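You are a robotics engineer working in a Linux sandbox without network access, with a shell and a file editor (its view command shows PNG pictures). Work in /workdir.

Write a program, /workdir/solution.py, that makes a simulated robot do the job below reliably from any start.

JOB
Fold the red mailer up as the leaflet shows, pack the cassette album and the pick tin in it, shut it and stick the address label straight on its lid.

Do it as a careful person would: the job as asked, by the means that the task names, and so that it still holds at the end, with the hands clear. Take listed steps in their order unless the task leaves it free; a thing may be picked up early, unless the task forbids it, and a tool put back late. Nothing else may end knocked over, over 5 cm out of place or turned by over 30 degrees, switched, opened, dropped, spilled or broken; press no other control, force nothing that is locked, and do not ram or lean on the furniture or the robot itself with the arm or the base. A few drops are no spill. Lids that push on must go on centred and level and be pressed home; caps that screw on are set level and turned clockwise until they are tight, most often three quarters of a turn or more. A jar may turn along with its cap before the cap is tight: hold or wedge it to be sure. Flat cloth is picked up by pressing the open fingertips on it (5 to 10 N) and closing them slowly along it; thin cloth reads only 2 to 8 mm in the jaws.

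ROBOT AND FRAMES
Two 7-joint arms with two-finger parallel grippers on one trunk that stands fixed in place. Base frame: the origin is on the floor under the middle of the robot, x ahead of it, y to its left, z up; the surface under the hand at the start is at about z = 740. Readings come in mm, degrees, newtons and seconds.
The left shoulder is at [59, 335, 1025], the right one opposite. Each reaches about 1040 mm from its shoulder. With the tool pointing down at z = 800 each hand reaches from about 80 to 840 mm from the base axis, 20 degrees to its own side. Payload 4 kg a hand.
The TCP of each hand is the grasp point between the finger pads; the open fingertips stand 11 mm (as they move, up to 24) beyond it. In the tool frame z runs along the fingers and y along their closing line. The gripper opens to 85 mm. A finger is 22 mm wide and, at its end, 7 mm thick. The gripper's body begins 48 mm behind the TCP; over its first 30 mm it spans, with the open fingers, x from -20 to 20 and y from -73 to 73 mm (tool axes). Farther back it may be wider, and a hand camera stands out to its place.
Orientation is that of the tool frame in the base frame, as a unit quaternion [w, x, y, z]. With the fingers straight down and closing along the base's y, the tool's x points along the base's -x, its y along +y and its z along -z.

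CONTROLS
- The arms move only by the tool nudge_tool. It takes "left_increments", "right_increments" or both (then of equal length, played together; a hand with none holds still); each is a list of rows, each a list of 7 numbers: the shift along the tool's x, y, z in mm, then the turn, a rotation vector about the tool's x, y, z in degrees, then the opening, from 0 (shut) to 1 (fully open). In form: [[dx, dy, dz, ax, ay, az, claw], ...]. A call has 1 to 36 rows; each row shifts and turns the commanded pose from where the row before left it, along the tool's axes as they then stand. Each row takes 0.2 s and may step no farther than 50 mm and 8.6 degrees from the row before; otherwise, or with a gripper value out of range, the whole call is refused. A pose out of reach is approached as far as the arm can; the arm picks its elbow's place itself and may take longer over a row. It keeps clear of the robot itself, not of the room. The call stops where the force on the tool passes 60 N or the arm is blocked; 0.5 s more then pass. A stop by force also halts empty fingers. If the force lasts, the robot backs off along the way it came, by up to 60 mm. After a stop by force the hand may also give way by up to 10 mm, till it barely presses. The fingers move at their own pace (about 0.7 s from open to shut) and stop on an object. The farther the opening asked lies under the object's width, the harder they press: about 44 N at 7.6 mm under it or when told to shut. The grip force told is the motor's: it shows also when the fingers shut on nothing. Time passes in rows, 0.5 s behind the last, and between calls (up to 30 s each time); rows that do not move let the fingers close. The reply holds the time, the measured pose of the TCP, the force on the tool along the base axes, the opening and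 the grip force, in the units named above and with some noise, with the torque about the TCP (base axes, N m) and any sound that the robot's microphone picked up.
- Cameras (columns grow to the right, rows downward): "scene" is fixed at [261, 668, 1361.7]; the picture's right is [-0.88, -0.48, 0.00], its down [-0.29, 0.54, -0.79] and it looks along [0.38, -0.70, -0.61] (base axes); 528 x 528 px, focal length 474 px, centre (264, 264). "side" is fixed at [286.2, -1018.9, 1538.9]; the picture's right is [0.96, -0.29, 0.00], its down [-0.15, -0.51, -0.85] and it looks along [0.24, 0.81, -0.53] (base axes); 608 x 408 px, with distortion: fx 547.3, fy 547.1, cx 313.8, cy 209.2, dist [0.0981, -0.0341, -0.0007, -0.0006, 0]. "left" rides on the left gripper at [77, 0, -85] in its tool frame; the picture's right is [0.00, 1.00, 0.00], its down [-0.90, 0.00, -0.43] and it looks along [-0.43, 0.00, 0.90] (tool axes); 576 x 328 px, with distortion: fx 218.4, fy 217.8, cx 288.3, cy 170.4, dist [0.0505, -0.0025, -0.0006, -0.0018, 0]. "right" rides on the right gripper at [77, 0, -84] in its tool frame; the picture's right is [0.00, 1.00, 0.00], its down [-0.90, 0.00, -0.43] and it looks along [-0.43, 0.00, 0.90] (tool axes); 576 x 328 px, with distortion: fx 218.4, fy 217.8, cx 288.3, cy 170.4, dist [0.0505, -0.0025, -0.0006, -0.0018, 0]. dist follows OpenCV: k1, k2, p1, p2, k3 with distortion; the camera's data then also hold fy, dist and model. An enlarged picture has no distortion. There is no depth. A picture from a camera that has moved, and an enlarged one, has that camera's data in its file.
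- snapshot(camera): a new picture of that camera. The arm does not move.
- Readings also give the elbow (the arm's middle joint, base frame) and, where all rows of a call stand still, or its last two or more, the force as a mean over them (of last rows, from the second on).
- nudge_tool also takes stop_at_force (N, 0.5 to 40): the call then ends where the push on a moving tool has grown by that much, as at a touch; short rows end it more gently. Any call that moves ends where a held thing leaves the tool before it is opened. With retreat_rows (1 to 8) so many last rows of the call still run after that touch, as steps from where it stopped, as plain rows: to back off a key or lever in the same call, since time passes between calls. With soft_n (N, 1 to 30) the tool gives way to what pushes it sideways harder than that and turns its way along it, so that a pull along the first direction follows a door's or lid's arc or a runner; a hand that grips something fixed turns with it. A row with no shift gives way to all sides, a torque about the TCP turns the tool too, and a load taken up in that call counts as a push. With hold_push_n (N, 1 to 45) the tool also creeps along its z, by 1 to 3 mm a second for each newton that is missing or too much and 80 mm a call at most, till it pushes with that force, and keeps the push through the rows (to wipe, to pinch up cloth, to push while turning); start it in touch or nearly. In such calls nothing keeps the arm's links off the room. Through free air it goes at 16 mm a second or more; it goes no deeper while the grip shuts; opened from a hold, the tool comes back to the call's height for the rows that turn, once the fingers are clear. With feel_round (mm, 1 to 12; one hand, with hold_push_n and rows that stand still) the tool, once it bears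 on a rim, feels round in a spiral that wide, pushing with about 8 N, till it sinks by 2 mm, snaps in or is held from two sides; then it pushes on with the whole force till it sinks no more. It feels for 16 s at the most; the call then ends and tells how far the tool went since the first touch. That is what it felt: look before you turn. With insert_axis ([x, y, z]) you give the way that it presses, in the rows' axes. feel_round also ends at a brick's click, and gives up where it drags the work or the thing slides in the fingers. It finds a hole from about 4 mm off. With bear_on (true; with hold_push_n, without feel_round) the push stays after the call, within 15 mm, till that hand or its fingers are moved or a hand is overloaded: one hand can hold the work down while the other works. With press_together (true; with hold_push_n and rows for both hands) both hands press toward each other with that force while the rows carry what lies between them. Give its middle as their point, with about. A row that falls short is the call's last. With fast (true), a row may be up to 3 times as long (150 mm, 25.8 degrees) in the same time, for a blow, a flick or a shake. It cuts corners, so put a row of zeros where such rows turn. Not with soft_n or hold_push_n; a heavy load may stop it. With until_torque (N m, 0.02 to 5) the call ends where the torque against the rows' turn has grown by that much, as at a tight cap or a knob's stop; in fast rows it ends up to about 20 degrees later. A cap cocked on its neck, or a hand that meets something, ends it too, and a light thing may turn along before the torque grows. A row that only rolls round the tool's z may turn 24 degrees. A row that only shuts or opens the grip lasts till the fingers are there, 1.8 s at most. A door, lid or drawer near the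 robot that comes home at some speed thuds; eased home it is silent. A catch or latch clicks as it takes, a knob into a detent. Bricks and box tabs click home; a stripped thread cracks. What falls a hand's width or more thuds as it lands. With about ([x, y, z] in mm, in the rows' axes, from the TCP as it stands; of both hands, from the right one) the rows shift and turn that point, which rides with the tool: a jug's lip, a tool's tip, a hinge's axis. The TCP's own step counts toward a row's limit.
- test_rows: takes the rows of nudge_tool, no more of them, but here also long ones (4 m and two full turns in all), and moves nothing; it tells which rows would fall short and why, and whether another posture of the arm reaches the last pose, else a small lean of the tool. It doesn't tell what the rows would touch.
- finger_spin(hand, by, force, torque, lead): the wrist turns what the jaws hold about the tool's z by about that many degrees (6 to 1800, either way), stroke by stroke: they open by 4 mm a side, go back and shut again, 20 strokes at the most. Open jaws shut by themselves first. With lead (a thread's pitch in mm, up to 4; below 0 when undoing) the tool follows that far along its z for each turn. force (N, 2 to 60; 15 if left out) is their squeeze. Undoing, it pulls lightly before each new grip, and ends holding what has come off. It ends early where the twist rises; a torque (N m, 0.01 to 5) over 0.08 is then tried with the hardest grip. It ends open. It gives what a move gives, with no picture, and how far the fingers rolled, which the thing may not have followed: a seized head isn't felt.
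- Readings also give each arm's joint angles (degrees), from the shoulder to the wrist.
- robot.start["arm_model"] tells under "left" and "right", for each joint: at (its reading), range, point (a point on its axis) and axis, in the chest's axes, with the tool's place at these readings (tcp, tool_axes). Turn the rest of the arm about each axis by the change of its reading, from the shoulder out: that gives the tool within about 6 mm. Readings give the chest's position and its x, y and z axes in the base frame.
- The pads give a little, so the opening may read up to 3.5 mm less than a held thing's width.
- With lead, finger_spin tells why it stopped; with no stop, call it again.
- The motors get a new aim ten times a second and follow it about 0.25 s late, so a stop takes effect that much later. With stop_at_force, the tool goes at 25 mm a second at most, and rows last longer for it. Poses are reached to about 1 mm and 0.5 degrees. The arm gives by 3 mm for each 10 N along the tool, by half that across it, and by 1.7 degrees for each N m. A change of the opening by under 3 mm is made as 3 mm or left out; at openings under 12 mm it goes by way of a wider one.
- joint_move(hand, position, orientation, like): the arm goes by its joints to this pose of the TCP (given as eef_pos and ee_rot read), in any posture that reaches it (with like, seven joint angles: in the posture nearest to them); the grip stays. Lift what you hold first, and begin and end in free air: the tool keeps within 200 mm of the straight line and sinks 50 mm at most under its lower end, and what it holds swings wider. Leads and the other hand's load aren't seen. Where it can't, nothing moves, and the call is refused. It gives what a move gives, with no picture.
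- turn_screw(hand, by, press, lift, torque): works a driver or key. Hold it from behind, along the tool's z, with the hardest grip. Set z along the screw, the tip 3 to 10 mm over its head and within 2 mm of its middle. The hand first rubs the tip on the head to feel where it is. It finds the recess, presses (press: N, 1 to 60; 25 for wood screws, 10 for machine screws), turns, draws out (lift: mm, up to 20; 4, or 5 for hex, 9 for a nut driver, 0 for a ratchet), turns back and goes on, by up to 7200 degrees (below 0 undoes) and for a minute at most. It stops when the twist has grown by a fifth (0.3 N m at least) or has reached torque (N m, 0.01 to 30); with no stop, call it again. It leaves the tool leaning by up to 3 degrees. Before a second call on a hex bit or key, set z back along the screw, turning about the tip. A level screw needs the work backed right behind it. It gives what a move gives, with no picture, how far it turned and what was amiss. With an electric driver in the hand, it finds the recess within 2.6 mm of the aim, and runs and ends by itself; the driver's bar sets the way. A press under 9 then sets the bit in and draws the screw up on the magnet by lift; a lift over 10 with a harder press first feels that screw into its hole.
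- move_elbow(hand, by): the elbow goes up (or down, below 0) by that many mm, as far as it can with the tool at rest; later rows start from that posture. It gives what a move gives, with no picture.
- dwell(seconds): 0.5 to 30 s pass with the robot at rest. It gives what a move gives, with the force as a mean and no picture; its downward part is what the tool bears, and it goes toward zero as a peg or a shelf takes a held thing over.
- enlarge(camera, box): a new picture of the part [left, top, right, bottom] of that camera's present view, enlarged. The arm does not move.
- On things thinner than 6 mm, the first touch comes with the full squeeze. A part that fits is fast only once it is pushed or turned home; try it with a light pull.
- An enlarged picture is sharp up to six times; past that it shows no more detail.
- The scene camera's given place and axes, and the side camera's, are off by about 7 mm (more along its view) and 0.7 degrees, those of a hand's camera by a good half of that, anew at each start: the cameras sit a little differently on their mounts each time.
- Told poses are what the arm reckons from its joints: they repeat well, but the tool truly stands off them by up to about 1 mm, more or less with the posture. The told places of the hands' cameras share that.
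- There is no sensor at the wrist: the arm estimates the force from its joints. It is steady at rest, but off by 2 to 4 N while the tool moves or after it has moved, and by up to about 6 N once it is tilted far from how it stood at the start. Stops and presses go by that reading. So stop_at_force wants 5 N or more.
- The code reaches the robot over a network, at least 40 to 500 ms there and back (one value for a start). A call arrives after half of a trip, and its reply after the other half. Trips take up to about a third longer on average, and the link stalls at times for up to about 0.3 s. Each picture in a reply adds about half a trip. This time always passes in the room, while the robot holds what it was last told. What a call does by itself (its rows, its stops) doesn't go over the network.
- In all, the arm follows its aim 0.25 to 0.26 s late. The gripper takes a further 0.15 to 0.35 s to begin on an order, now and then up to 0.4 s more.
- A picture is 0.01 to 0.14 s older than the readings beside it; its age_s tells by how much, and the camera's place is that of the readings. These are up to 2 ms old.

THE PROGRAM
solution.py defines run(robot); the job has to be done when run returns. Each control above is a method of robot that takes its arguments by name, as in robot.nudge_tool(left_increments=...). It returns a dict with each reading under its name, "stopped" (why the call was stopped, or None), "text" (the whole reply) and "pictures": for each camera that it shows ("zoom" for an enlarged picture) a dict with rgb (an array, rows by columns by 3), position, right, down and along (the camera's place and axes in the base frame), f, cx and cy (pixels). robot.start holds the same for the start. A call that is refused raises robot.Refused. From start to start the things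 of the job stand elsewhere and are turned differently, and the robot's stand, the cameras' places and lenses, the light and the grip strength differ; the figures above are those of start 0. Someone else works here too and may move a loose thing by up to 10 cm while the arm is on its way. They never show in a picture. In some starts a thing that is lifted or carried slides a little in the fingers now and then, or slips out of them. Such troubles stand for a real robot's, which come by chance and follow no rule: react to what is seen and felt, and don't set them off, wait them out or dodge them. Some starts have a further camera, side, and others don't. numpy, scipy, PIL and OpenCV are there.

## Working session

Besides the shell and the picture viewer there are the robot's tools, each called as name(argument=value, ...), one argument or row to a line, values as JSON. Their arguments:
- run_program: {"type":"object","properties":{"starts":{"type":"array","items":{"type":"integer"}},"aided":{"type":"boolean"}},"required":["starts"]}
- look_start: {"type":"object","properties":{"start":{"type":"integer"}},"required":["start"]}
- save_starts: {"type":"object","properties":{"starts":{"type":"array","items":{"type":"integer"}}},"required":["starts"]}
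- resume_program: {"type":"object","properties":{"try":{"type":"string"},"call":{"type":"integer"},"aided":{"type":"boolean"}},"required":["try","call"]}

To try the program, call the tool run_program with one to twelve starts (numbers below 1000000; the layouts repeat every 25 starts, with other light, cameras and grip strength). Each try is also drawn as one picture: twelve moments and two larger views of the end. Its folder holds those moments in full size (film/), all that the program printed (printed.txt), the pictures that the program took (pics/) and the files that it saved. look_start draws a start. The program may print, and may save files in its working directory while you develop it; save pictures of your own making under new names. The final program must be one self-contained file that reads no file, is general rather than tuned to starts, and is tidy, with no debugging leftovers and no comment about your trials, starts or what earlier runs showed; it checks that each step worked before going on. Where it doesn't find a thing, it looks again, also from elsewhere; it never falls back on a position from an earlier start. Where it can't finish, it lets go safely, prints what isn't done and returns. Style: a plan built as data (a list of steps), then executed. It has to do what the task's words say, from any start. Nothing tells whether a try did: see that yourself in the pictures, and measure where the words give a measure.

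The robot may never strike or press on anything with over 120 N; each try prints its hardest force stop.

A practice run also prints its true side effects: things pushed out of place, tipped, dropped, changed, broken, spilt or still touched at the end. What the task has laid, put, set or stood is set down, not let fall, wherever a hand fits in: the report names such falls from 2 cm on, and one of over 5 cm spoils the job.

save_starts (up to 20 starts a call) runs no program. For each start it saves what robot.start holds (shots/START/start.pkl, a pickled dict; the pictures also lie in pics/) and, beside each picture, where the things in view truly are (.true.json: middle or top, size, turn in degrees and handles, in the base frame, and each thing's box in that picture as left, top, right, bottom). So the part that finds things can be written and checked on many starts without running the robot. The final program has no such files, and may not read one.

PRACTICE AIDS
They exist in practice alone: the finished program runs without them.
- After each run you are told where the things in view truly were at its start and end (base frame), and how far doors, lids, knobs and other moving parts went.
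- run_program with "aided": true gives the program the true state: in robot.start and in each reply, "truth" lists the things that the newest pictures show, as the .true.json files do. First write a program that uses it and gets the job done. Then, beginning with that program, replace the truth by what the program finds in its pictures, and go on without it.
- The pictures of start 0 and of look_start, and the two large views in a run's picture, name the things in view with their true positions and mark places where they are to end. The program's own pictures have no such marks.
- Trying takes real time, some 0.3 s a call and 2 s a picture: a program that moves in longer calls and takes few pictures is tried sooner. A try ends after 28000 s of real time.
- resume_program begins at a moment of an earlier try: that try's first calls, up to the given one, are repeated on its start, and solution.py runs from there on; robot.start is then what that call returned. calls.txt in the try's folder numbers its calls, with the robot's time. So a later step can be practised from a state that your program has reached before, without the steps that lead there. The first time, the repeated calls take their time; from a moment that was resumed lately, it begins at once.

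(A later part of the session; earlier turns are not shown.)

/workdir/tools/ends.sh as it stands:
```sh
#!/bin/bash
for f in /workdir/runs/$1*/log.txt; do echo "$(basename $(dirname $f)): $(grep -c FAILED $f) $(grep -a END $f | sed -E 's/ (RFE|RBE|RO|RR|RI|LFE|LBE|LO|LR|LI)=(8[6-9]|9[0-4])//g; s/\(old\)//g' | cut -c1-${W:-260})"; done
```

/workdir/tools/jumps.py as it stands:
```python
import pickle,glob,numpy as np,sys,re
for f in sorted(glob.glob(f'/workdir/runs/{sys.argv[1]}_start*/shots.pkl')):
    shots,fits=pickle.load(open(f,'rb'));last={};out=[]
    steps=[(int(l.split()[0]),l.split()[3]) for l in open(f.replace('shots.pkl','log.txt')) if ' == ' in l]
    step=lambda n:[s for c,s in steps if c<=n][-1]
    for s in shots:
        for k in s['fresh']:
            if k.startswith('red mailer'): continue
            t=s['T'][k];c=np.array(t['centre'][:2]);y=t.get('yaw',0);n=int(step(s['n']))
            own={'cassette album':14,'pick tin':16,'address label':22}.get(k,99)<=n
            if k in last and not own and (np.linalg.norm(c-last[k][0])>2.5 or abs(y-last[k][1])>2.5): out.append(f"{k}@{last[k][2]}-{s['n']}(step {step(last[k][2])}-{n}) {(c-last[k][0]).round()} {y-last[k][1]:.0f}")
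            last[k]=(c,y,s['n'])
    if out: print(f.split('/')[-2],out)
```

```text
truly, parts that move: red mailer left front ear turns from 90 (shut) to 0 (open) degrees: -0 at the start, -27.9 to 161 on the way, 89.4 at the end; red mailer left wall top turns from 90 (shut) to 0 (open) degrees: 0 at the start, 0 to 91.9 on the way, 89.3 at the end; red mailer left inner wall turns from 90 (shut) to 0 (open) degrees: 0 at the start, 0 to 109.8 on the way, 89.9 at the end; red mailer left outer wall turns from 90 (shut) to 0 (open) degrees: 0 at the start, 0 to 90.5 on the way, 89.4 at the end; red mailer front wall turns from 90 (shut) to 0 (open) degrees: -0 at the start, -0 to 146.6 on the way, 86.5 at the end; red mailer right front ear turns from 90 (shut) to 0 (open) degrees: 0 at the start, -27.9 to 154.8 on the way, 89.4 at the end; red mailer left back ear turns from 90 (shut) to 0 (open) degrees: 0 at the start, -0.7 to 163.4 on the way, 89.4 at the end; red mailer right inner wall turns from 90 (shut) to 0 (open) degrees: 0 at the start, 0 to 109.8 on the way, 90.6 at the end
all done 1110s real 1772s

start 5: the program ran to its end; ended at 1304 s after 474 calls; force stops 0; side effects: none; picture: runs/082_start5/film.png
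truly, at the start (base frame, mm): red mailer middle [637.0, -169.0, 741.0], turned -76.0 degrees; cassette album middle [853.0, 137.0, 774.0], turned -51.0 degrees; red mailer inside top [641.0, -168.0, 743.0], turned -76.0 degrees; pick tin middle [598.0, 176.0, 750.0], turned -96.0 degrees; address label middle [745.0, -376.0, 816.0], turned -109.0 degrees; red mailer right front ear middle [587.0, -293.0, 741.0], turned to -0.0 degrees (shut 90.0, open 0.0); red mailer right inner wall middle [678.0, -335.0, 741.0], turned to 0.0 degrees (shut 90.0, open 0.0); red mailer right wall top middle [672.0, -307.0, 741.0], turned to 0.0 degrees (shut 90.0, open 0.0); red mailer right outer wall middle [665.0, -279.0, 741.0], turned to -0.0 degrees (shut 90.0, open 0.0); red mailer front wall middle [560.0, -188.0, 741.0], turned to 0.0 degrees (shut 90.0, open 0.0); red mailer left inner wall middle [596.0, -2.0, 741.0], turned to 0.0 degrees (shut 90.0, open 0.0); red mailer left wall top middle [603.0, -30.0, 741.0], turned to 0.0 degrees (shut 90.0, open 0.0); red mailer left front ear middle [535.0, -82.0, 741.0], turned to -0.0 degrees (shut 90.0, open 0.0); red mailer left outer wall middle [610.0, -58.0, 741.0], turned to -0.0 degrees (shut 90.0, open 0.0); red mailer right back ear middle [739.0, -255.0, 741.0], turned to 0.0 degrees (shut 90.0, open 0.0); label feeder middle [795.0, -393.0, 777.0], turned -109.0 degrees
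truly, at the end (base frame, mm): red mailer middle [604.0, -41.0, 741.0], turned -90.0 degrees; cassette album middle [596.0, -43.0, 751.0], turned -89.0 degrees; red mailer inside top [608.0, -41.0, 743.0], turned -90.0 degrees; pick tin middle [600.0, -51.0, 770.0], turned -89.0 degrees; address label middle [609.0, -44.0, 792.0], turned -90.0 degrees; red mailer right wall top middle [604.0, -126.0, 793.0], turned to 88.6 degrees (shut 90.0, open 0.0); red mailer right front ear middle [572.0, -126.0, 767.0], turned to 89.4 degrees (shut 90.0, open 0.0); red mailer right outer wall middle [604.0, -129.0, 767.0], turned to 89.4 degrees (shut 90.0, open 0.0); red mailer right inner wall middle [604.0, -122.0, 768.0], turned to 90.6 degrees (shut 90.0, open 0.0); red mailer right lid wing middle [610.0, -114.0, 772.0], turned to 103.3 degrees (shut 90.0, open 0.0); red mailer right back ear middle [637.0, -126.0, 768.0], turned to 89.4 degrees (shut 90.0, open 0.0); red mailer left wall top middle [604.0, 44.0, 793.0], turned to 88.8 degrees (shut 90.0, open 0.0); red mailer front wall middle [548.0, -41.0, 767.0], turned to 86.1 degrees (shut 90.0, open 0.0); red mailer tuck flap middle [555.0, -41.0, 766.0], turned to 81.3 degrees (shut 90.0, open 0.0); red mailer left front ear middle [571.0, 44.0, 767.0], turned to 89.4 degrees (shut 90.0, open 0.0); red mailer lid middle [610.0, -41.0, 790.0], turned to 97.2 degrees (shut 90.0, open 0.0)
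truly, parts that move: red mailer right front ear turns from 90 (shut) to 0 (open) degrees: -0 at the start, -27.5 to 155.2 on the way, 89.4 at the end; red mailer right inner wall turns from 90 (shut) to 0 (open) degrees: 0 at the start, 0 to 109.5 on the way, 90.6 at the end; red mailer right wall top turns from 90 (shut) to 0 (open) degrees: 0 at the start, 0 to 93.1 on the way, 88.6 at the end; red mailer right outer wall turns from 90 (shut) to 0 (open) degrees: -0 at the start, -0 to 90.5 on the way, 89.4 at the end; red mailer front wall turns from 90 (shut) to 0 (open) degrees: 0 at the start, 0 to 146 on the way, 86.1 at the end; red mailer left inner wall turns from 90 (shut) to 0 (open) degrees: 0 at the start, 0 to 109.3 on the way, 90.4 at the end; red mailer left wall top turns from 90 (shut) to 0 (open) degrees: 0 at the start, 0 to 91.8 on the way, 88.8 at the end; red mailer left front ear turns from 90 (shut) to 0 (open) degrees: -0 at the start, -27.5 to 162.4 on the way, 89.4 at the end
all done 1304s real 1890s

start 6: the program ran to its end; ended at 1012 s after 459 calls; force stops 0; side effects: none; picture: runs/082_start6/film.png
truly, at the start (base frame, mm): red mailer middle [622.0, 0.0, 741.0], turned -103.0 degrees; cassette album middle [755.0, 170.0, 774.0], turned -77.0 degrees; red mailer inside top [626.0, -1.0, 743.0], turned -103.0 degrees; pick tin middle [731.0, 318.0, 750.0], turned -82.0 degrees; address label middle [770.0, -359.0, 816.0], turned -112.0 degrees; red mailer right inner wall middle [585.0, -167.0, 741.0], turned to 0.0 degrees (shut 90.0, open 0.0); red mailer right front ear middle [522.0, -89.0, 741.0], turned to -0.0 degrees (shut 90.0, open 0.0); red mailer right wall top middle [591.0, -140.0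, 741.0], turned to 0.0 degrees (shut 90.0, open 0.0); red mailer right outer wall middle [597.0, -112.0, 741.0], turned to -0.0 degrees (shut 90.0, open 0.0); red mailer left front ear middle [570.0, 122.0, 741.0], turned to -0.0 degrees (shut 90.0, open 0.0); red mailer left inner wall middle [660.0, 167.0, 741.0], turned to 0.0 degrees (shut 90.0, open 0.0); red mailer right back ear middle [675.0, -123.0, 741.0], turned to 0.0 degrees (shut 90.0, open 0.0); red mailer left wall top middle [654.0, 139.0, 741.0], turned to 0.0 degrees (shut 90.0, open 0.0); red mailer left outer wall middle [647.0, 111.0, 741.0], turned to -0.0 degrees (shut 90.0, open 0.0); red mailer front wall middle [545.0, 17.0, 741.0], turned to -0.0 degrees (shut 90.0, open 0.0); red mailer back wall middle [700.0, -18.0, 741.0], turned to -0.0 degrees (shut 90.0, open 0.0)
truly, at the end (base frame, mm): red mailer middle [610.0, -79.0, 741.0], turned -89.0 degrees; cassette album middle [604.0, -81.0, 751.0], turned -89.0 degrees; red mailer inside top [614.0, -79.0, 743.0], turned -89.0 degrees; pick tin middle [608.0, -91.0, 770.0], turned -89.0 degrees; address label middle [617.0, -83.0, 792.0], turned -89.0 degrees; red mailer right wall top middle [612.0, -165.0, 793.0], turned to 87.9 degrees (shut 90.0, open 0.0); red mailer right front ear middle [580.0, -165.0, 767.0], turned to 89.4 degrees (shut 90.0, open 0.0); red mailer right outer wall middle [612.0, -168.0, 767.0], turned to 89.4 degrees (shut 90.0, open 0.0); red mailer right inner wall middle [612.0, -161.0, 768.0], turned to 91.2 degrees (shut 90.0, open 0.0); red mailer right lid wing middle [617.0, -152.0, 772.0], turned to 103.3 degrees (shut 90.0, open 0.0); red mailer right back ear middle [644.0, -164.0, 768.0], turned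 to 89.4 degrees (shut 90.0, open 0.0); red mailer front wall middle [555.0, -80.0, 767.0], turned to 86.8 degrees (shut 90.0, open 0.0); red mailer tuck flap middle [562.0, -80.0, 766.0], turned to 81.2 degrees (shut 90.0, open 0.0); red mailer lid middle [616.0, -79.0, 790.0], turned to 97.3 degrees (shut 90.0, open 0.0); red mailer back wall middle [667.0, -78.0, 767.0], turned to 85.1 degrees (shut 90.0, open 0.0); red mailer left wall top middle [609.0, 6.0, 793.0], turned to 88.5 degrees (shut 90.0, open 0.0)
truly, parts that move: red mailer right inner wall turns from 90 (shut) to 0 (open) degrees: 0 at the start, 0 to 108.7 on the way, 91.2 at the end; red mailer right front ear turns from 90 (shut) to 0 (open) degrees: -0 at the start, -27.9 to 155.5 on the way, 89.4 at the end; red mailer right wall top turns from 90 (shut) to 0 (open) degrees: 0 at the start, 0 to 93.8 on the way, 87.9 at the end; red mailer right outer wall turns from 90 (shut) to 0 (open) degrees: -0 at the start, -0 to 90.5 on the way, 89.4 at the end; red mailer left front ear turns from 90 (shut) to 0 (open) degrees: -0 at the start, -27.9 to 161.1 on the way, 89.4 at the end; red mailer left inner wall turns from 90 (shut) to 0 (open) degrees: 0 at the start, 0 to 109.4 on the way, 90.7 at the end; red mailer right back ear turns from 90 (shut) to 0 (open) degrees: 0 at the start, 0 to 167.9 on the way, 89.4 at the end; red mailer left wall top turns from 90 (shut) to 0 (open) degrees: 0 at the start, 0 to 92 on the way, 88.5 at the end
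all done 1012s real 1700s

start 23: the program ran to its end; ended at 1115 s after 449 calls; force stops 0; side effects: none; picture: runs/082_start23/film.png
truly, at the start (base frame, mm): red mailer middle [620.0, 30.0, 741.0], turned -92.0 degrees; cassette album middle [773.0, 263.0, 774.0], turned -103.0 degrees; red mailer inside top [624.0, 30.0, 743.0], turned -92.0 degrees; pick tin middle [615.0, 322.0, 750.0], turned -72.0 degrees; address label middle [619.0, -346.0, 816.0], turned -66.0 degrees; red mailer right inner wall middle [614.0, -141.0, 741.0], turned to 0.0 degrees (shut 90.0, open 0.0); red mailer right front ear middle [538.0, -76.0, 741.0], turned to -0.0 degrees (shut 90.0, open 0.0); red mailer right wall top middle [615.0, -113.0, 741.0], turned to 0.0 degrees (shut 90.0, open 0.0); label feeder middle [668.0, -325.0, 777.0], turned -66.0 degrees; red mailer right outer wall middle [616.0, -84.0, 741.0], turned to -0.0 degrees (shut 90.0, open 0.0); red mailer right back ear middle [694.0, -81.0, 741.0], turned to 0.0 degrees (shut 90.0, open 0.0); red mailer left front ear middle [546.0, 141.0, 741.0], turned to -0.0 degrees (shut 90.0, open 0.0); red mailer front wall middle [541.0, 33.0, 741.0], turned to -0.0 degrees (shut 90.0, open 0.0); red mailer left inner wall middle [626.0, 201.0, 741.0], turned to 0.0 degrees (shut 90.0, open 0.0); red mailer left wall top middle [625.0, 173.0, 741.0], turned to 0.0 degrees (shut 90.0, open 0.0); red mailer left outer wall middle [624.0, 144.0, 741.0], turned to -0.0 degrees (shut 90.0, open 0.0)
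truly, at the end (base frame, mm): red mailer middle [613.0, -21.0, 741.0], turned -88.0 degrees; cassette album middle [608.0, -23.0, 751.0], turned -88.0 degrees; red mailer inside top [617.0, -21.0, 743.0], turned -88.0 degrees; pick tin middle [611.0, -33.0, 770.0], turned -88.0 degrees; address label middle [620.0, -24.0, 792.0], turned -88.0 degrees; label feeder middle [668.0, -325.0, 777.0], turned -66.0 degrees; red mailer right wall top middle [616.0, -107.0, 793.0], turned to 88.2 degrees (shut 90.0, open 0.0); red mailer right front ear middle [584.0, -108.0, 767.0], turned to 89.4 degrees (shut 90.0, open 0.0); red mailer right outer wall middle [616.0, -110.0, 767.0], turned to 89.4 degrees (shut 90.0, open 0.0); red mailer right inner wall middle [616.0, -103.0, 768.0], turned to 91.0 degrees (shut 90.0, open 0.0); red mailer left wall top middle [611.0, 64.0, 793.0], turned to 88.3 degrees (shut 90.0, open 0.0); red mailer right lid wing middle [621.0, -94.0, 772.0], turned to 103.3 degrees (shut 90.0, open 0.0); red mailer left front ear middle [578.0, 63.0, 767.0], turned to 89.4 degrees (shut 90.0, open 0.0); red mailer right back ear middle [649.0, -106.0, 768.0], turned to 89.4 degrees (shut 90.0, open 0.0); red mailer left outer wall middle [610.0, 67.0, 767.0], turned to 89.4 degrees (shut 90.0, open 0.0); red mailer left inner wall middle [611.0, 60.0, 768.0], turned to 90.9 degrees (shut 90.0, open 0.0)
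truly, parts that move: red mailer right inner wall turns from 90 (shut) to 0 (open) degrees: 0 at the start, 0 to 109.6 on the way, 91 at the end; red mailer right front ear turns from 90 (shut) to 0 (open) degrees: -0 at the start, -24.6 to 157.2 on the way, 89.4 at the end; red mailer right wall top turns from 90 (shut) to 0 (open) degrees: 0 at the start, 0 to 92.9 on the way, 88.2 at the end; red mailer right outer wall turns from 90 (shut) to 0 (open) degrees: -0 at the start, -0 to 90.5 on the way, 89.4 at the end; red mailer right back ear turns from 90 (shut) to 0 (open) degrees: 0 at the start, 0 to 166.3 on the way, 89.4 at the end; red mailer left front ear turns from 90 (shut) to 0 (open) degrees: -0 at the start, -24.6 to 161.3 on the way, 89.4 at the end; red mailer front wall turns from 90 (shut) to 0 (open) degrees: -0 at the start, -0 to 145 on the way, 86 at the end; red mailer left inner wall turns from 90 (shut) to 0 (open) degrees: 0 at the start, 0 to 109.1 on the way, 90.9 at the end
all done 1115s real 1698s

start 11: the program ran to its end; ended at 1145 s after 468 calls; force stops 0; side effects: none; picture: runs/082_start11/film.png
truly, at the start (base frame, mm): red mailer middle [592.0, -14.0, 741.0], turned -94.0 degrees; cassette album middle [822.0, 237.0, 774.0], turned -63.0 degrees; red mailer inside top [596.0, -14.0, 743.0], turned -94.0 degrees; pick tin middle [733.0, 228.0, 750.0], turned -69.0 degrees; address label middle [677.0, -316.0, 816.0], turned -70.0 degrees; red mailer right front ear middle [507.0, -116.0, 741.0], turned to -0.0 degrees (shut 90.0, open 0.0); red mailer right inner wall middle [580.0, -184.0, 741.0], turned to 0.0 degrees (shut 90.0, open 0.0); red mailer right wall top middle [582.0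, -156.0, 741.0], turned to 0.0 degrees (shut 90.0, open 0.0); red mailer right outer wall middle [584.0, -127.0, 741.0], turned to -0.0 degrees (shut 90.0, open 0.0); red mailer right back ear middle [662.0, -128.0, 741.0], turned to 0.0 degrees (shut 90.0, open 0.0); red mailer front wall middle [513.0, -8.0, 741.0], turned to 0.0 degrees (shut 90.0, open 0.0); label feeder middle [727.0, -298.0, 777.0], turned -70.0 degrees; red mailer back wall middle [672.0, -20.0, 741.0], turned to -0.0 degrees (shut 90.0, open 0.0); red mailer right lid wing middle [744.0, -120.0, 741.0], turned to 0.0 degrees (shut 90.0, open 0.0); red mailer left front ear middle [522.0, 100.0, 741.0], turned to -0.0 degrees (shut 90.0, open 0.0); red mailer lid middle [750.0, -25.0, 741.0], turned to -0.0 degrees (shut 90.0, open 0.0)
truly, at the end (base frame, mm): red mailer middle [561.0, -11.0, 741.0], turned -88.0 degrees; cassette album middle [549.0, -12.0, 751.0], turned -88.0 degrees; red mailer inside top [565.0, -11.0, 743.0], turned -88.0 degrees; pick tin middle [554.0, -22.0, 770.0], turned -88.0 degrees; address label middle [567.0, -13.0, 792.0], turned -89.0 degrees; red mailer right wall top middle [563.0, -96.0, 793.0], turned to 87.8 degrees (shut 90.0, open 0.0); red mailer right front ear middle [531.0, -97.0, 767.0], turned to 89.4 degrees (shut 90.0, open 0.0); red mailer left wall top middle [558.0, 75.0, 793.0], turned to 88.1 degrees (shut 90.0, open 0.0); red mailer right outer wall middle [563.0, -99.0, 767.0], turned to 89.4 degrees (shut 90.0, open 0.0); red mailer right inner wall middle [563.0, -92.0, 768.0], turned to 91.4 degrees (shut 90.0, open 0.0); red mailer left front ear middle [526.0, 74.0, 767.0], turned to 89.4 degrees (shut 90.0, open 0.0); red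 mailer right lid wing middle [568.0, -83.0, 772.0], turned to 103.3 degrees (shut 90.0, open 0.0); red mailer left outer wall middle [558.0, 78.0, 767.0], turned to 89.4 degrees (shut 90.0, open 0.0); red mailer right back ear middle [596.0, -95.0, 768.0], turned to 89.4 degrees (shut 90.0, open 0.0); red mailer left inner wall middle [559.0, 71.0, 768.0], turned to 91.0 degrees (shut 90.0, open 0.0); red mailer left lid wing middle [564.0, 62.0, 772.0], turned to 103.3 degrees (shut 90.0, open 0.0)
truly, parts that move: red mailer right front ear turns from 90 (shut) to 0 (open) degrees: -0 at the start, -27.9 to 155.4 on the way, 89.4 at the end; red mailer right inner wall turns from 90 (shut) to 0 (open) degrees: 0 at the start, 0 to 108.5 on the way, 91.4 at the end; red mailer right wall top turns from 90 (shut) to 0 (open) degrees: 0 at the start, 0 to 94.7 on the way, 87.8 at the end; red mailer right outer wall turns from 90 (shut) to 0 (open) degrees: -0 at the start, -0 to 90.5 on the way, 89.4 at the end; red mailer right back ear turns from 90 (shut) to 0 (open) degrees: 0 at the start, 0 to 162.6 on the way, 89.4 at the end; red mailer front wall turns from 90 (shut) to 0 (open) degrees: 0 at the start, 0 to 146.6 on the way, 86.5 at the end; red mailer back wall turns from 90 (shut) to 0 (open) degrees: -0 at the start, -2.4 to 112 on the way, 84.9 at the end; red mailer right lid wing turns from 90 (shut) to 0 (open) degrees: 0 at the start, 0 to 172 on the way, 103.3 at the end
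all done 1145s real 1761s

start 12: the program ran to its end; ended at 1143 s after 452 calls; force stops 0; side effects: none; picture: runs/082_start12/film.png
truly, at the start (base frame, mm): red mailer middle [641.0, 78.0, 741.0], turned -113.0 degrees; cassette album middle [746.0, 385.0, 774.0], turned -94.0 degrees; red mailer inside top [644.0, 77.0, 743.0], turned -113.0 degrees; pick tin middle [569.0, 324.0, 750.0], turned -118.0 degrees; address label middle [690.0, -298.0, 816.0], turned -126.0 degrees; red mailer left front ear middle [611.0, 209.0, 741.0], turned to -0.0 degrees (shut 90.0, open 0.0); red mailer front wall middle [568.0, 109.0, 741.0], turned to 0.0 degrees (shut 90.0, open 0.0); red mailer left outer wall middle [685.0, 183.0, 741.0], turned to -0.0 degrees (shut 90.0, open 0.0); red mailer left wall top middle [696.0, 210.0, 741.0], turned to 0.0 degrees (shut 90.0, open 0.0); red mailer right inner wall middle [574.0, -79.0, 741.0], turned to 0.0 degrees (shut 90.0, open 0.0); red mailer right front ear middle [526.0, 9.0, 741.0], turned to -0.0 degrees (shut 90.0, open 0.0); red mailer left inner wall middle [708.0, 236.0, 741.0], turned to 0.0 degrees (shut 90.0, open 0.0); red mailer right wall top middle [585.0, -53.0, 741.0], turned to 0.0 degrees (shut 90.0, open 0.0); red mailer right outer wall middle [596.0, -27.0, 741.0], turned to -0.0 degrees (shut 90.0, open 0.0); red mailer right back ear middle [670.0, -52.0, 741.0], turned to 0.0 degrees (shut 90.0, open 0.0); red mailer left back ear middle [755.0, 148.0, 741.0], turned to 0.0 degrees (shut 90.0, open 0.0)
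truly, at the end (base frame, mm): red mailer middle [561.0, -9.0, 741.0], turned -86.0 degrees; cassette album middle [550.0, -12.0, 751.0], turned -85.0 degrees; red mailer inside top [565.0, -9.0, 743.0], turned -86.0 degrees; pick tin middle [555.0, -22.0, 770.0], turned -85.0 degrees; address label middle [567.0, -11.0, 792.0], turned -86.0 degrees; red mailer right wall top middle [568.0, -94.0, 793.0], turned to 88.9 degrees (shut 90.0, open 0.0); red mailer left wall top middle [555.0, 76.0, 793.0], turned to 89.0 degrees (shut 90.0, open 0.0); red mailer right front ear middle [536.0, -96.0, 767.0], turned to 89.4 degrees (shut 90.0, open 0.0); red mailer right outer wall middle [568.0, -97.0, 767.0], turned to 89.4 degrees (shut 90.0, open 0.0); red mailer left front ear middle [523.0, 73.0, 767.0], turned to 89.4 degrees (shut 90.0, open 0.0); red mailer right inner wall middle [568.0, -90.0, 768.0], turned to 90.3 degrees (shut 90.0, open 0.0); red mailer left outer wall middle [555.0, 79.0, 767.0], turned to 89.4 degrees (shut 90.0, open 0.0); red mailer right lid wing middle [573.0, -81.0, 772.0], turned to 103.3 degrees (shut 90.0, open 0.0); red mailer left inner wall middle [555.0, 72.0, 768.0], turned to 90.2 degrees (shut 90.0, open 0.0); red mailer left lid wing middle [562.0, 64.0, 772.0], turned to 103.3 degrees (shut 90.0, open 0.0); red mailer right back ear middle [601.0, -91.0, 768.0], turned to 89.5 degrees (shut 90.0, open 0.0)
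truly, parts that move: red mailer left front ear turns from 90 (shut) to 0 (open) degrees: -0 at the start, -27.9 to 160.1 on the way, 89.4 at the end; red mailer front wall turns from 90 (shut) to 0 (open) degrees: 0 at the start, 0 to 146.5 on the way, 87.2 at the end; red mailer left outer wall turns from 90 (shut) to 0 (open) degrees: -0 at the start, -0 to 90.5 on the way, 89.4 at the end; red mailer left wall top turns from 90 (shut) to 0 (open) degrees: 0 at the start, 0 to 92.1 on the way, 89 at the end; red mailer right inner wall turns from 90 (shut) to 0 (open) degrees: 0 at the start, 0 to 108.4 on the way, 90.3 at the end; red mailer right front ear turns from 90 (shut) to 0 (open) degrees: -0 at the start, -27.9 to 154.8 on the way, 89.4 at the end; red mailer left inner wall turns from 90 (shut) to 0 (open) degrees: 0 at the start, 0 to 108.7 on the way, 90.2 at the end; red mailer right wall top turns from 90 (shut) to 0 (open) degrees: 0 at the start, 0 to 93.8 on the way, 88.9 at the end
all done 1143s real 1748s

start 13: the program ran to its end; ended at 1256 s after 477 calls; force stops 0; side effects: none; picture: runs/082_start13/film.png
truly, at the start (base frame, mm): red mailer middle [627.0, 11.0, 741.0], turned -99.0 degrees; cassette album middle [749.0, 223.0, 774.0], turned -122.0 degrees; red mailer inside top [631.0, 11.0, 743.0], turned -99.0 degrees; pick tin middle [649.0, 362.0, 750.0], turned -103.0 degrees; address label middle [707.0, -270.0, 816.0], turned -77.0 degrees; red mailer right inner wall middle [601.0, -158.0, 741.0], turned to 0.0 degrees (shut 90.0, open 0.0); red mailer right front ear middle [533.0, -84.0, 741.0], turned to -0.0 degrees (shut 90.0, open 0.0); red mailer right wall top middle [605.0,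 -130.0, 741.0], turned to 0.0 degrees (shut 90.0, open 0.0); red mailer right outer wall middle [610.0, -101.0, 741.0], turned to -0.0 degrees (shut 90.0, open 0.0); red mailer right back ear middle [688.0, -108.0, 741.0], turned to 0.0 degrees (shut 90.0, open 0.0); red mailer left front ear middle [567.0, 130.0, 741.0], turned to -0.0 degrees (shut 90.0, open 0.0); label feeder middle [759.0, -258.0, 777.0], turned -77.0 degrees; red mailer front wall middle [549.0, 23.0, 741.0], turned to 0.0 degrees (shut 90.0, open 0.0); red mailer left inner wall middle [654.0, 180.0, 741.0], turned to 0.0 degrees (shut 90.0, open 0.0); red mailer left wall top middle [649.0, 152.0, 741.0], turned to 0.0 degrees (shut 90.0, open 0.0); red mailer left outer wall middle [645.0, 124.0, 741.0], turned to -0.0 degrees (shut 90.0, open 0.0)
truly, at the end (base frame, mm): red mailer middle [560.0, -10.0, 741.0], turned -89.0 degrees; cassette album middle [549.0, -13.0, 751.0], turned -88.0 degrees; red mailer inside top [564.0, -10.0, 743.0], turned -89.0 degrees; pick tin middle [554.0, -23.0, 770.0], turned -88.0 degrees; address label middle [567.0, -13.0, 792.0], turned -89.0 degrees; red mailer right wall top middle [562.0, -96.0, 793.0], turned to 89.2 degrees (shut 90.0, open 0.0); red mailer right front ear middle [530.0, -96.0, 767.0], turned to 89.4 degrees (shut 90.0, open 0.0); red mailer left wall top middle [558.0, 75.0, 793.0], turned to 89.2 degrees (shut 90.0, open 0.0); red mailer right outer wall middle [562.0, -99.0, 767.0], turned to 89.4 degrees (shut 90.0, open 0.0); red mailer right inner wall middle [562.0, -92.0, 768.0], turned to 90.0 degrees (shut 90.0, open 0.0); red mailer left front ear middle [526.0, 74.0, 767.0], turned to 89.4 degrees (shut 90.0, open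 0.0); red mailer right lid wing middle [566.0, -83.0, 772.0], turned to 103.3 degrees (shut 90.0, open 0.0); red mailer left outer wall middle [558.0, 78.0, 767.0], turned to 89.4 degrees (shut 90.0, open 0.0); red mailer right back ear middle [594.0, -95.0, 767.0], turned to 89.4 degrees (shut 90.0, open 0.0); red mailer left inner wall middle [558.0, 71.0, 768.0], turned to 90.0 degrees (shut 90.0, open 0.0); red mailer left lid wing middle [563.0, 62.0, 772.0], turned to 103.3 degrees (shut 90.0, open 0.0)
truly, parts that move: red mailer right inner wall turns from 90 (shut) to 0 (open) degrees: 0 at the start, 0 to 106 on the way, 90 at the end; red mailer right front ear turns from 90 (shut) to 0 (open) degrees: -0 at the start, -27.1 to 156.7 on the way, 89.4 at the end; red mailer right wall top turns from 90 (shut) to 0 (open) degrees: 0 at the start, 0 to 93.4 on the way, 89.2 at the end; red mailer right outer wall turns from 90 (shut) to 0 (open) degrees: -0 at the start, -0 to 90.5 on the way, 89.4 at the end; red mailer right back ear turns from 90 (shut) to 0 (open) degrees: 0 at the start, 0 to 164.1 on the way, 89.4 at the end; red mailer left front ear turns from 90 (shut) to 0 (open) degrees: -0 at the start, -27.1 to 162 on the way, 89.4 at the end; red mailer front wall turns from 90 (shut) to 0 (open) degrees: 0 at the start, 0 to 145.8 on the way, 87 at the end; red mailer left inner wall turns from 90 (shut) to 0 (open) degrees: 0 at the start, 0 to 109.3 on the way, 90 at the end
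all done 1256s real 1822s

start 14: the program ran to its end; ended at 1106 s after 453 calls; force stops 0; side effects: none; picture: runs/082_start14/film.png
truly, at the start (base frame, mm): red mailer middle [613.0, -23.0, 741.0], turned -115.0 degrees; cassette album middle [729.0, 234.0, 774.0], turned -83.0 degrees; red mailer inside top [616.0, -25.0, 743.0], turned -115.0 degrees; pick tin middle [545.0, 286.0, 750.0], turned -88.0 degrees; address label middle [788.0, -247.0, 816.0], turned -114.0 degrees; red mailer right inner wall middle [542.0, -179.0, 741.0], turned to 0.0 degrees (shut 90.0, open 0.0); red mailer right wall top middle [553.0, -153.0, 741.0], turned to 0.0 degrees (shut 90.0, open 0.0); red mailer right outer wall middle [565.0, -127.0, 741.0], turned to -0.0 degrees (shut 90.0, open 0.0); red mailer right front ear middle [497.0, -89.0, 741.0], turned to -0.0 degrees (shut 90.0, open 0.0); red mailer right back ear middle [639.0, -154.0, 741.0], turned to 0.0 degrees (shut 90.0, open 0.0); red mailer left front ear middle [587.0, 108.0, 741.0], turned to -0.0 degrees (shut 90.0, open 0.0); red mailer front wall middle [541.0, 10.0, 741.0], turned to 0.0 degrees (shut 90.0, open 0.0); red mailer right lid wing middle [717.0, -176.0, 741.0], turned to 0.0 degrees (shut 90.0, open 0.0); red mailer back wall middle [685.0, -56.0, 741.0], turned to -0.0 degrees (shut 90.0, open 0.0); red mailer left inner wall middle [684.0, 133.0, 741.0], turned to 0.0 degrees (shut 90.0, open 0.0); red mailer left wall top middle [672.0, 107.0, 741.0], turned to 0.0 degrees (shut 90.0, open 0.0)
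truly, at the end (base frame, mm): red mailer middle [558.0, -8.0, 741.0], turned -89.0 degrees; cassette album middle [552.0, -10.0, 751.0], turned -88.0 degrees; red mailer inside top [562.0, -8.0, 743.0], turned -89.0 degrees; pick tin middle [556.0, -20.0, 770.0], turned -87.0 degrees; address label middle [565.0, -11.0, 792.0], turned -89.0 degrees; red mailer right wall top middle [560.0, -93.0, 793.0], turned to 88.8 degrees (shut 90.0, open 0.0); red mailer left wall top middle [556.0, 77.0, 793.0], turned to 88.8 degrees (shut 90.0, open 0.0); red mailer right front ear middle [528.0, -94.0, 767.0], turned to 89.4 degrees (shut 90.0, open 0.0); red mailer right outer wall middle [560.0, -96.0, 767.0], turned to 89.4 degrees (shut 90.0, open 0.0); red mailer left front ear middle [524.0, 77.0, 767.0], turned to 89.4 degrees (shut 90.0, open 0.0); red mailer right inner wall middle [560.0, -89.0, 768.0], turned to 90.4 degrees (shut 90.0, open 0.0); red mailer right lid wing middle [565.0, -80.0, 772.0], turned to 103.3 degrees (shut 90.0, open 0.0); red mailer left outer wall middle [556.0, 81.0, 767.0], turned to 89.4 degrees (shut 90.0, open 0.0); red mailer left inner wall middle [556.0, 74.0, 768.0], turned to 90.4 degrees (shut 90.0, open 0.0); red mailer right back ear middle [593.0, -92.0, 768.0], turned to 89.4 degrees (shut 90.0, open 0.0); red mailer left lid wing middle [562.0, 65.0, 772.0], turned to 103.3 degrees (shut 90.0, open 0.0)
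truly, parts that move: red mailer right inner wall turns from 90 (shut) to 0 (open) degrees: 0 at the start, 0 to 108.9 on the way, 90.4 at the end; red mailer right wall top turns from 90 (shut) to 0 (open) degrees: 0 at the start, 0 to 92.9 on the way, 88.8 at the end; red mailer right outer wall turns from 90 (shut) to 0 (open) degrees: -0 at the start, -0 to 90.5 on the way, 89.4 at the end; red mailer right front ear turns from 90 (shut) to 0 (open) degrees: -0 at the start, -28.3 to 156.9 on the way, 89.4 at the end; red mailer right back ear turns from 90 (shut) to 0 (open) degrees: 0 at the start, 0 to 165.4 on the way, 89.4 at the end; red mailer left front ear turns from 90 (shut) to 0 (open) degrees: -0 at the start, -28.3 to 160.7 on the way, 89.4 at the end; red mailer front wall turns from 90 (shut) to 0 (open) degrees: 0 at the start, 0 to 146.8 on the way, 87.1 at the end; red mailer right lid wing turns from 90 (shut) to 0 (open) degrees: 0 at the start, 0 to 172 on the way, 103.3 at the end
all done 1106s real 1807s

start 16: the program ran to its end; ended at 1237 s after 479 calls; force stops 0; side effects: none; picture: runs/082_start16/film.png
truly, at the start (base frame, mm): red mailer middle [612.0, 17.0, 741.0], turned -93.0 degrees; cassette album middle [836.0, 221.0, 774.0], turned -116.0 degrees; red mailer inside top [616.0, 17.0, 743.0], turned -93.0 degrees; pick tin middle [626.0, 358.0, 750.0], turned -111.0 degrees; address label middle [693.0, -290.0, 816.0], turned -94.0 degrees; red mailer right inner wall middle [604.0, -154.0, 741.0], turned to 0.0 degrees (shut 90.0, open 0.0); red mailer right front ear middle [528.0, -88.0, 741.0], turned to -0.0 degrees (shut 90.0, open 0.0); red mailer right wall top middle [605.0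, -126.0, 741.0], turned to 0.0 degrees (shut 90.0, open 0.0); red mailer right outer wall middle [606.0, -97.0, 741.0], turned to -0.0 degrees (shut 90.0, open 0.0); red mailer right back ear middle [685.0, -95.0, 741.0], turned to 0.0 degrees (shut 90.0, open 0.0); red mailer front wall middle [532.0, 21.0, 741.0], turned to -0.0 degrees (shut 90.0, open 0.0); label feeder middle [746.0, -294.0, 777.0], turned -94.0 degrees; red mailer left front ear middle [539.0, 129.0, 741.0], turned to -0.0 degrees (shut 90.0, open 0.0); red mailer left inner wall middle [620.0, 188.0, 741.0], turned to 0.0 degrees (shut 90.0, open 0.0); red mailer left wall top middle [618.0, 160.0, 741.0], turned to 0.0 degrees (shut 90.0, open 0.0); red mailer left outer wall middle [617.0, 131.0, 741.0], turned to -0.0 degrees (shut 90.0, open 0.0)
truly, at the end (base frame, mm): red mailer middle [610.0, -22.0, 741.0], turned -87.0 degrees; cassette album middle [601.0, -23.0, 751.0], turned -88.0 degrees; red mailer inside top [614.0, -22.0, 743.0], turned -87.0 degrees; pick tin middle [605.0, -34.0, 770.0], turned -87.0 degrees; address label middle [616.0, -25.0, 792.0], turned -88.0 degrees; red mailer right wall top middle [614.0, -107.0, 793.0], turned to 86.8 degrees (shut 90.0, open 0.0); red mailer right front ear middle [582.0, -109.0, 767.0], turned to 89.4 degrees (shut 90.0, open 0.0); red mailer right outer wall middle [614.0, -110.0, 767.0], turned to 89.4 degrees (shut 90.0, open 0.0); red mailer right inner wall middle [614.0, -103.0, 768.0], turned to 92.4 degrees (shut 90.0, open 0.0); red mailer left wall top middle [605.0, 63.0, 793.0], turned to 88.0 degrees (shut 90.0, open 0.0); red mailer right lid wing middle [620.0, -94.0, 772.0], turned to 103.3 degrees (shut 90.0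, open 0.0); red mailer left front ear middle [573.0, 62.0, 767.0], turned to 89.4 degrees (shut 90.0, open 0.0); red mailer right back ear middle [647.0, -105.0, 768.0], turned to 89.4 degrees (shut 90.0, open 0.0); red mailer left outer wall middle [605.0, 67.0, 767.0], turned to 89.4 degrees (shut 90.0, open 0.0); red mailer left inner wall middle [606.0, 59.0, 768.0], turned to 91.2 degrees (shut 90.0, open 0.0); label feeder middle [746.0, -294.0, 777.0], turned -94.0 degrees
truly, parts that move: red mailer right inner wall turns from 90 (shut) to 0 (open) degrees: 0 at the start, 0 to 109.6 on the way, 92.4 at the end; red mailer right front ear turns from 90 (shut) to 0 (open) degrees: -0 at the start, -26.6 to 153.8 on the way, 89.4 at the end; red mailer right wall top turns from 90 (shut) to 0 (open) degrees: 0 at the start, 0 to 91.2 on the way, 86.8 at the end; red mailer right outer wall turns from 90 (shut) to 0 (open) degrees: -0 at the start, -0 to 90.5 on the way, 89.4 at the end; red mailer right back ear turns from 90 (shut) to 0 (open) degrees: 0 at the start, 0 to 170.3 on the way, 89.4 at the end; red mailer front wall turns from 90 (shut) to 0 (open) degrees: -0 at the start, -0 to 145.7 on the way, 86.2 at the end; red mailer left front ear turns from 90 (shut) to 0 (open) degrees: -0 at the start, -26.6 to 160.6 on the way, 89.4 at the end; red mailer left inner wall turns from 90 (shut) to 0 (open) degrees: 0 at the start, 0 to 108.6 on the way, 91.2 at the end
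all done 1237s real 1759s

start 20: the program ran to its end; ended at 1122 s after 442 calls; force stops 0; side effects: none; picture: runs/082_start20/film.png
truly, at the start (base frame, mm): red mailer middle [607.0, 14.0, 741.0], turned -77.0 degrees; cassette album middle [770.0, 229.0, 774.0], turned -109.0 degrees; red mailer inside top [611.0, 15.0, 743.0], turned -77.0 degrees; pick tin middle [631.0, 379.0, 750.0], turned -121.0 degrees; address label middle [652.0, -322.0, 816.0], turned -123.0 degrees; red mailer right front ear middle [555.0, -109.0, 741.0], turned to -0.0 degrees (shut 90.0, open 0.0); red mailer left inner wall middle [568.0, 181.0, 741.0], turned to 0.0 degrees (shut 90.0, open 0.0); red mailer right wall top middle [639.0, -125.0, 741.0], turned to 0.0 degrees (shut 90.0, open 0.0); red mailer right inner wall middle [645.0, -153.0, 741.0], turned to 0.0 degrees (shut 90.0, open 0.0); red mailer right outer wall middle [632.0, -97.0, 741.0], turned to -0.0 degrees (shut 90.0, open 0.0); red mailer left wall top middle [575.0, 153.0, 741.0], turned to 0.0 degrees (shut 90.0, open 0.0); red mailer left front ear middle [506.0, 102.0, 741.0], turned to -0.0 degrees (shut 90.0, open 0.0); red mailer front wall middle [529.0, -4.0, 741.0], turned to 0.0 degrees (shut 90.0, open 0.0); red mailer left outer wall middle [581.0, 125.0, 741.0], turned to -0.0 degrees (shut 90.0, open 0.0); red mailer right back ear middle [707.0, -74.0, 741.0], turned to 0.0 degrees (shut 90.0, open 0.0); red mailer left back ear middle [658.0, 137.0, 741.0], turned to 0.0 degrees (shut 90.0, open 0.0)
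truly, at the end (base frame, mm): red mailer middle [560.0, -10.0, 741.0], turned -86.0 degrees; cassette album middle [550.0, -12.0, 751.0], turned -85.0 degrees; red mailer inside top [564.0, -10.0, 743.0], turned -86.0 degrees; pick tin middle [556.0, -23.0, 770.0], turned -86.0 degrees; address label middle [567.0, -13.0, 792.0], turned -87.0 degrees; red mailer right wall top middle [566.0, -95.0, 793.0], turned to 88.3 degrees (shut 90.0, open 0.0); red mailer right front ear middle [534.0, -97.0, 767.0], turned to 89.4 degrees (shut 90.0, open 0.0); red mailer left wall top middle [554.0, 75.0, 793.0], turned to 89.6 degrees (shut 90.0, open 0.0); red mailer right outer wall middle [566.0, -98.0, 767.0], turned to 89.4 degrees (shut 90.0, open 0.0); red mailer right inner wall middle [565.0, -91.0, 768.0], turned to 90.9 degrees (shut 90.0, open 0.0); red mailer left front ear middle [523.0, 73.0, 767.0], turned to 89.4 degrees (shut 90.0, open 0.0); red mailer right lid wing middle [571.0, -82.0, 772.0], turned to 103.3 degrees (shut 90.0, open 0.0); label feeder middle [696.0, -351.0, 777.0], turned -123.0 degrees; red mailer left outer wall middle [554.0, 78.0, 767.0], turned to 89.4 degrees (shut 90.0, open 0.0); red mailer left inner wall middle [555.0, 71.0, 768.0], turned to 89.6 degrees (shut 90.0, open 0.0); red mailer right back ear middle [598.0, -93.0, 768.0], turned to 89.4 degrees (shut 90.0, open 0.0)
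truly, parts that move: red mailer right front ear turns from 90 (shut) to 0 (open) degrees: -0 at the start, -27.9 to 156.9 on the way, 89.4 at the end; red mailer left inner wall turns from 90 (shut) to 0 (open) degrees: 0 at the start, 0 to 109.1 on the way, 89.6 at the end; red mailer right wall top turns from 90 (shut) to 0 (open) degrees: 0 at the start, 0 to 93.8 on the way, 88.3 at the end; red mailer right inner wall turns from 90 (shut) to 0 (open) degrees: 0 at the start, 0 to 109.5 on the way, 90.9 at the end; red mailer right outer wall turns from 90 (shut) to 0 (open) degrees: -0 at the start, -0 to 90.5 on the way, 89.4 at the end; red mailer left wall top turns from 90 (shut) to 0 (open) degrees: 0 at the start, 0 to 92.2 on the way, 89.6 at the end; red mailer left front ear turns from 90 (shut) to 0 (open) degrees: -0 at the start, -27.9 to 162.7 on the way, 89.4 at the end; red mailer front wall turns from 90 (shut) to 0 (open) degrees: 0 at the start, 0 to 146.7 on the way, 87.2 at the end
all done 1121s real 1779s
```

```bash
cd /workdir; cp -r src src_082; W=200 tools/ends.sh 082; python3 tools/jumps.py 082; grep -a "FAILED\|UNSETTLED" runs/082*/log.txt | cut -c1-160
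```

```text
082_start0: 0 442 1103s END all done T(551,-15,0) RW=103 cassette[539, -17, 751] y1 t90 tin[545, -26, 770] y0 t0 label[558, -19, 792] y0 t2
082_start1: 0 470 1187s END all done T(560,-14,3) RW=103 cassette[549, -16, 751] y3 t90 tin[554, -26, 770] y3 t0 label[565, -15, 792] y2 t2
082_start11: 0 468 1145s END all done T(561,-11,2) LW=103 RW=103 cassette[549, -12, 751] y2 t90 tin[554, -22, 770] y2 t0 label[567, -13, 792] y1 t2
082_start12: 0 452 1143s END all done T(561,-9,4) LW=103 RW=103 cassette[550, -12, 751] y5 t90 tin[555, -22, 770] y5 t0 label[567, -11, 792] y4 t2
082_start13: 0 477 1256s END all done T(560,-10,1) LW=103 RW=103 cassette[549, -13, 751] y2 t90 tin[554, -23, 770] y2 t0 label[567, -13, 792] y1 t2
082_start14: 0 453 1106s END all done T(558,-8,1) LW=103 RW=103 cassette[552, -10, 751] y2 t90 tin[556, -20, 770] y3 t0 label[565, -11, 792] y1 t2
082_start16: 0 479 1237s END all done T(610,-22,3) RW=103 cassette[601, -23, 751] y2 t90 tin[605, -34, 770] y3 t0 label[616, -25, 792] y2 t2
082_start20: 0 442 1121s END all done T(560,-10,4) RW=103 cassette[550, -12, 751] y5 t90 tin[556, -23, 770] y4 t0 label[567, -13, 792] y3 t2
082_start23: 0 449 1115s END all done T(613,-21,2) RW=103 cassette[608, -23, 751] y2 t90 tin[611, -33, 770] y2 t0 label[620, -24, 792] y2 t2
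082_start3: 0 452 1110s END all done T(602,23,2) LW=103 cassette[596, 20, 751] y2 t90 tin[600, 10, 770] y2 t0 label[607, 20, 792] y2 t2
082_start5: 0 473 1304s END all done T(604,-41,0) FW=86 L=97 TF=81 RW=103 cassette[596, -43, 751] y1 t90 tin[600, -51, 770] y1 t0 label[609, -44, 792] y0 t2
082_start6: 0 459 1012s END all done T(610,-79,1) FW=87 BW=85 L=97 TF=81 RW=103 cassette[604, -81, 751] y1 t90 tin[608, -91, 770] y1 t0 label[617, -83, 792] y1 t2
runs/082_start1/log.txt:27 65s UNSETTLED left survey:997/<lambda>:1945
runs/082_start1/log.txt:29 67s UNSETTLED left survey:997/<lambda>:1945
runs/082_start1/log.txt:34 88s UNSETTLED left survey:997/<lambda>:1945
runs/082_start1/log.txt:36 91s UNSETTLED left survey:997/<lambda>:1945
runs/082_start14/log.txt:237 598s UNSETTLED left lay_cassette:1464/<lambda>:1945
runs/082_start14/log.txt:290 703s UNSETTLED left pack:1524/<lambda>:1945
runs/082_start16/log.txt:31 78s UNSETTLED left survey:997/<lambda>:1945
runs/082_start16/log.txt:33 81s UNSETTLED left survey:997/<lambda>:1945
runs/082_start16/log.txt:243 672s UNSETTLED left lay_cassette:1464/<lambda>:1945
runs/082_start16/log.txt:245 674s UNSETTLED left lay_cassette:1464/<lambda>:1945
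runs/082_start3/log.txt:229 604s UNSETTLED right move_inward:1407/<lambda>:1945
runs/082_start5/log.txt:35 117s UNSETTLED left survey:997/<lambda>:1945
runs/082_start5/log.txt:37 120s UNSETTLED left survey:997/<lambda>:1945
runs/082_start5/log.txt:254 758s UNSETTLED left lay_cassette:1464/<lambda>:1945
runs/082_start5/log.txt:256 760s UNSETTLED left lay_cassette:1464/<lambda>:1945
```

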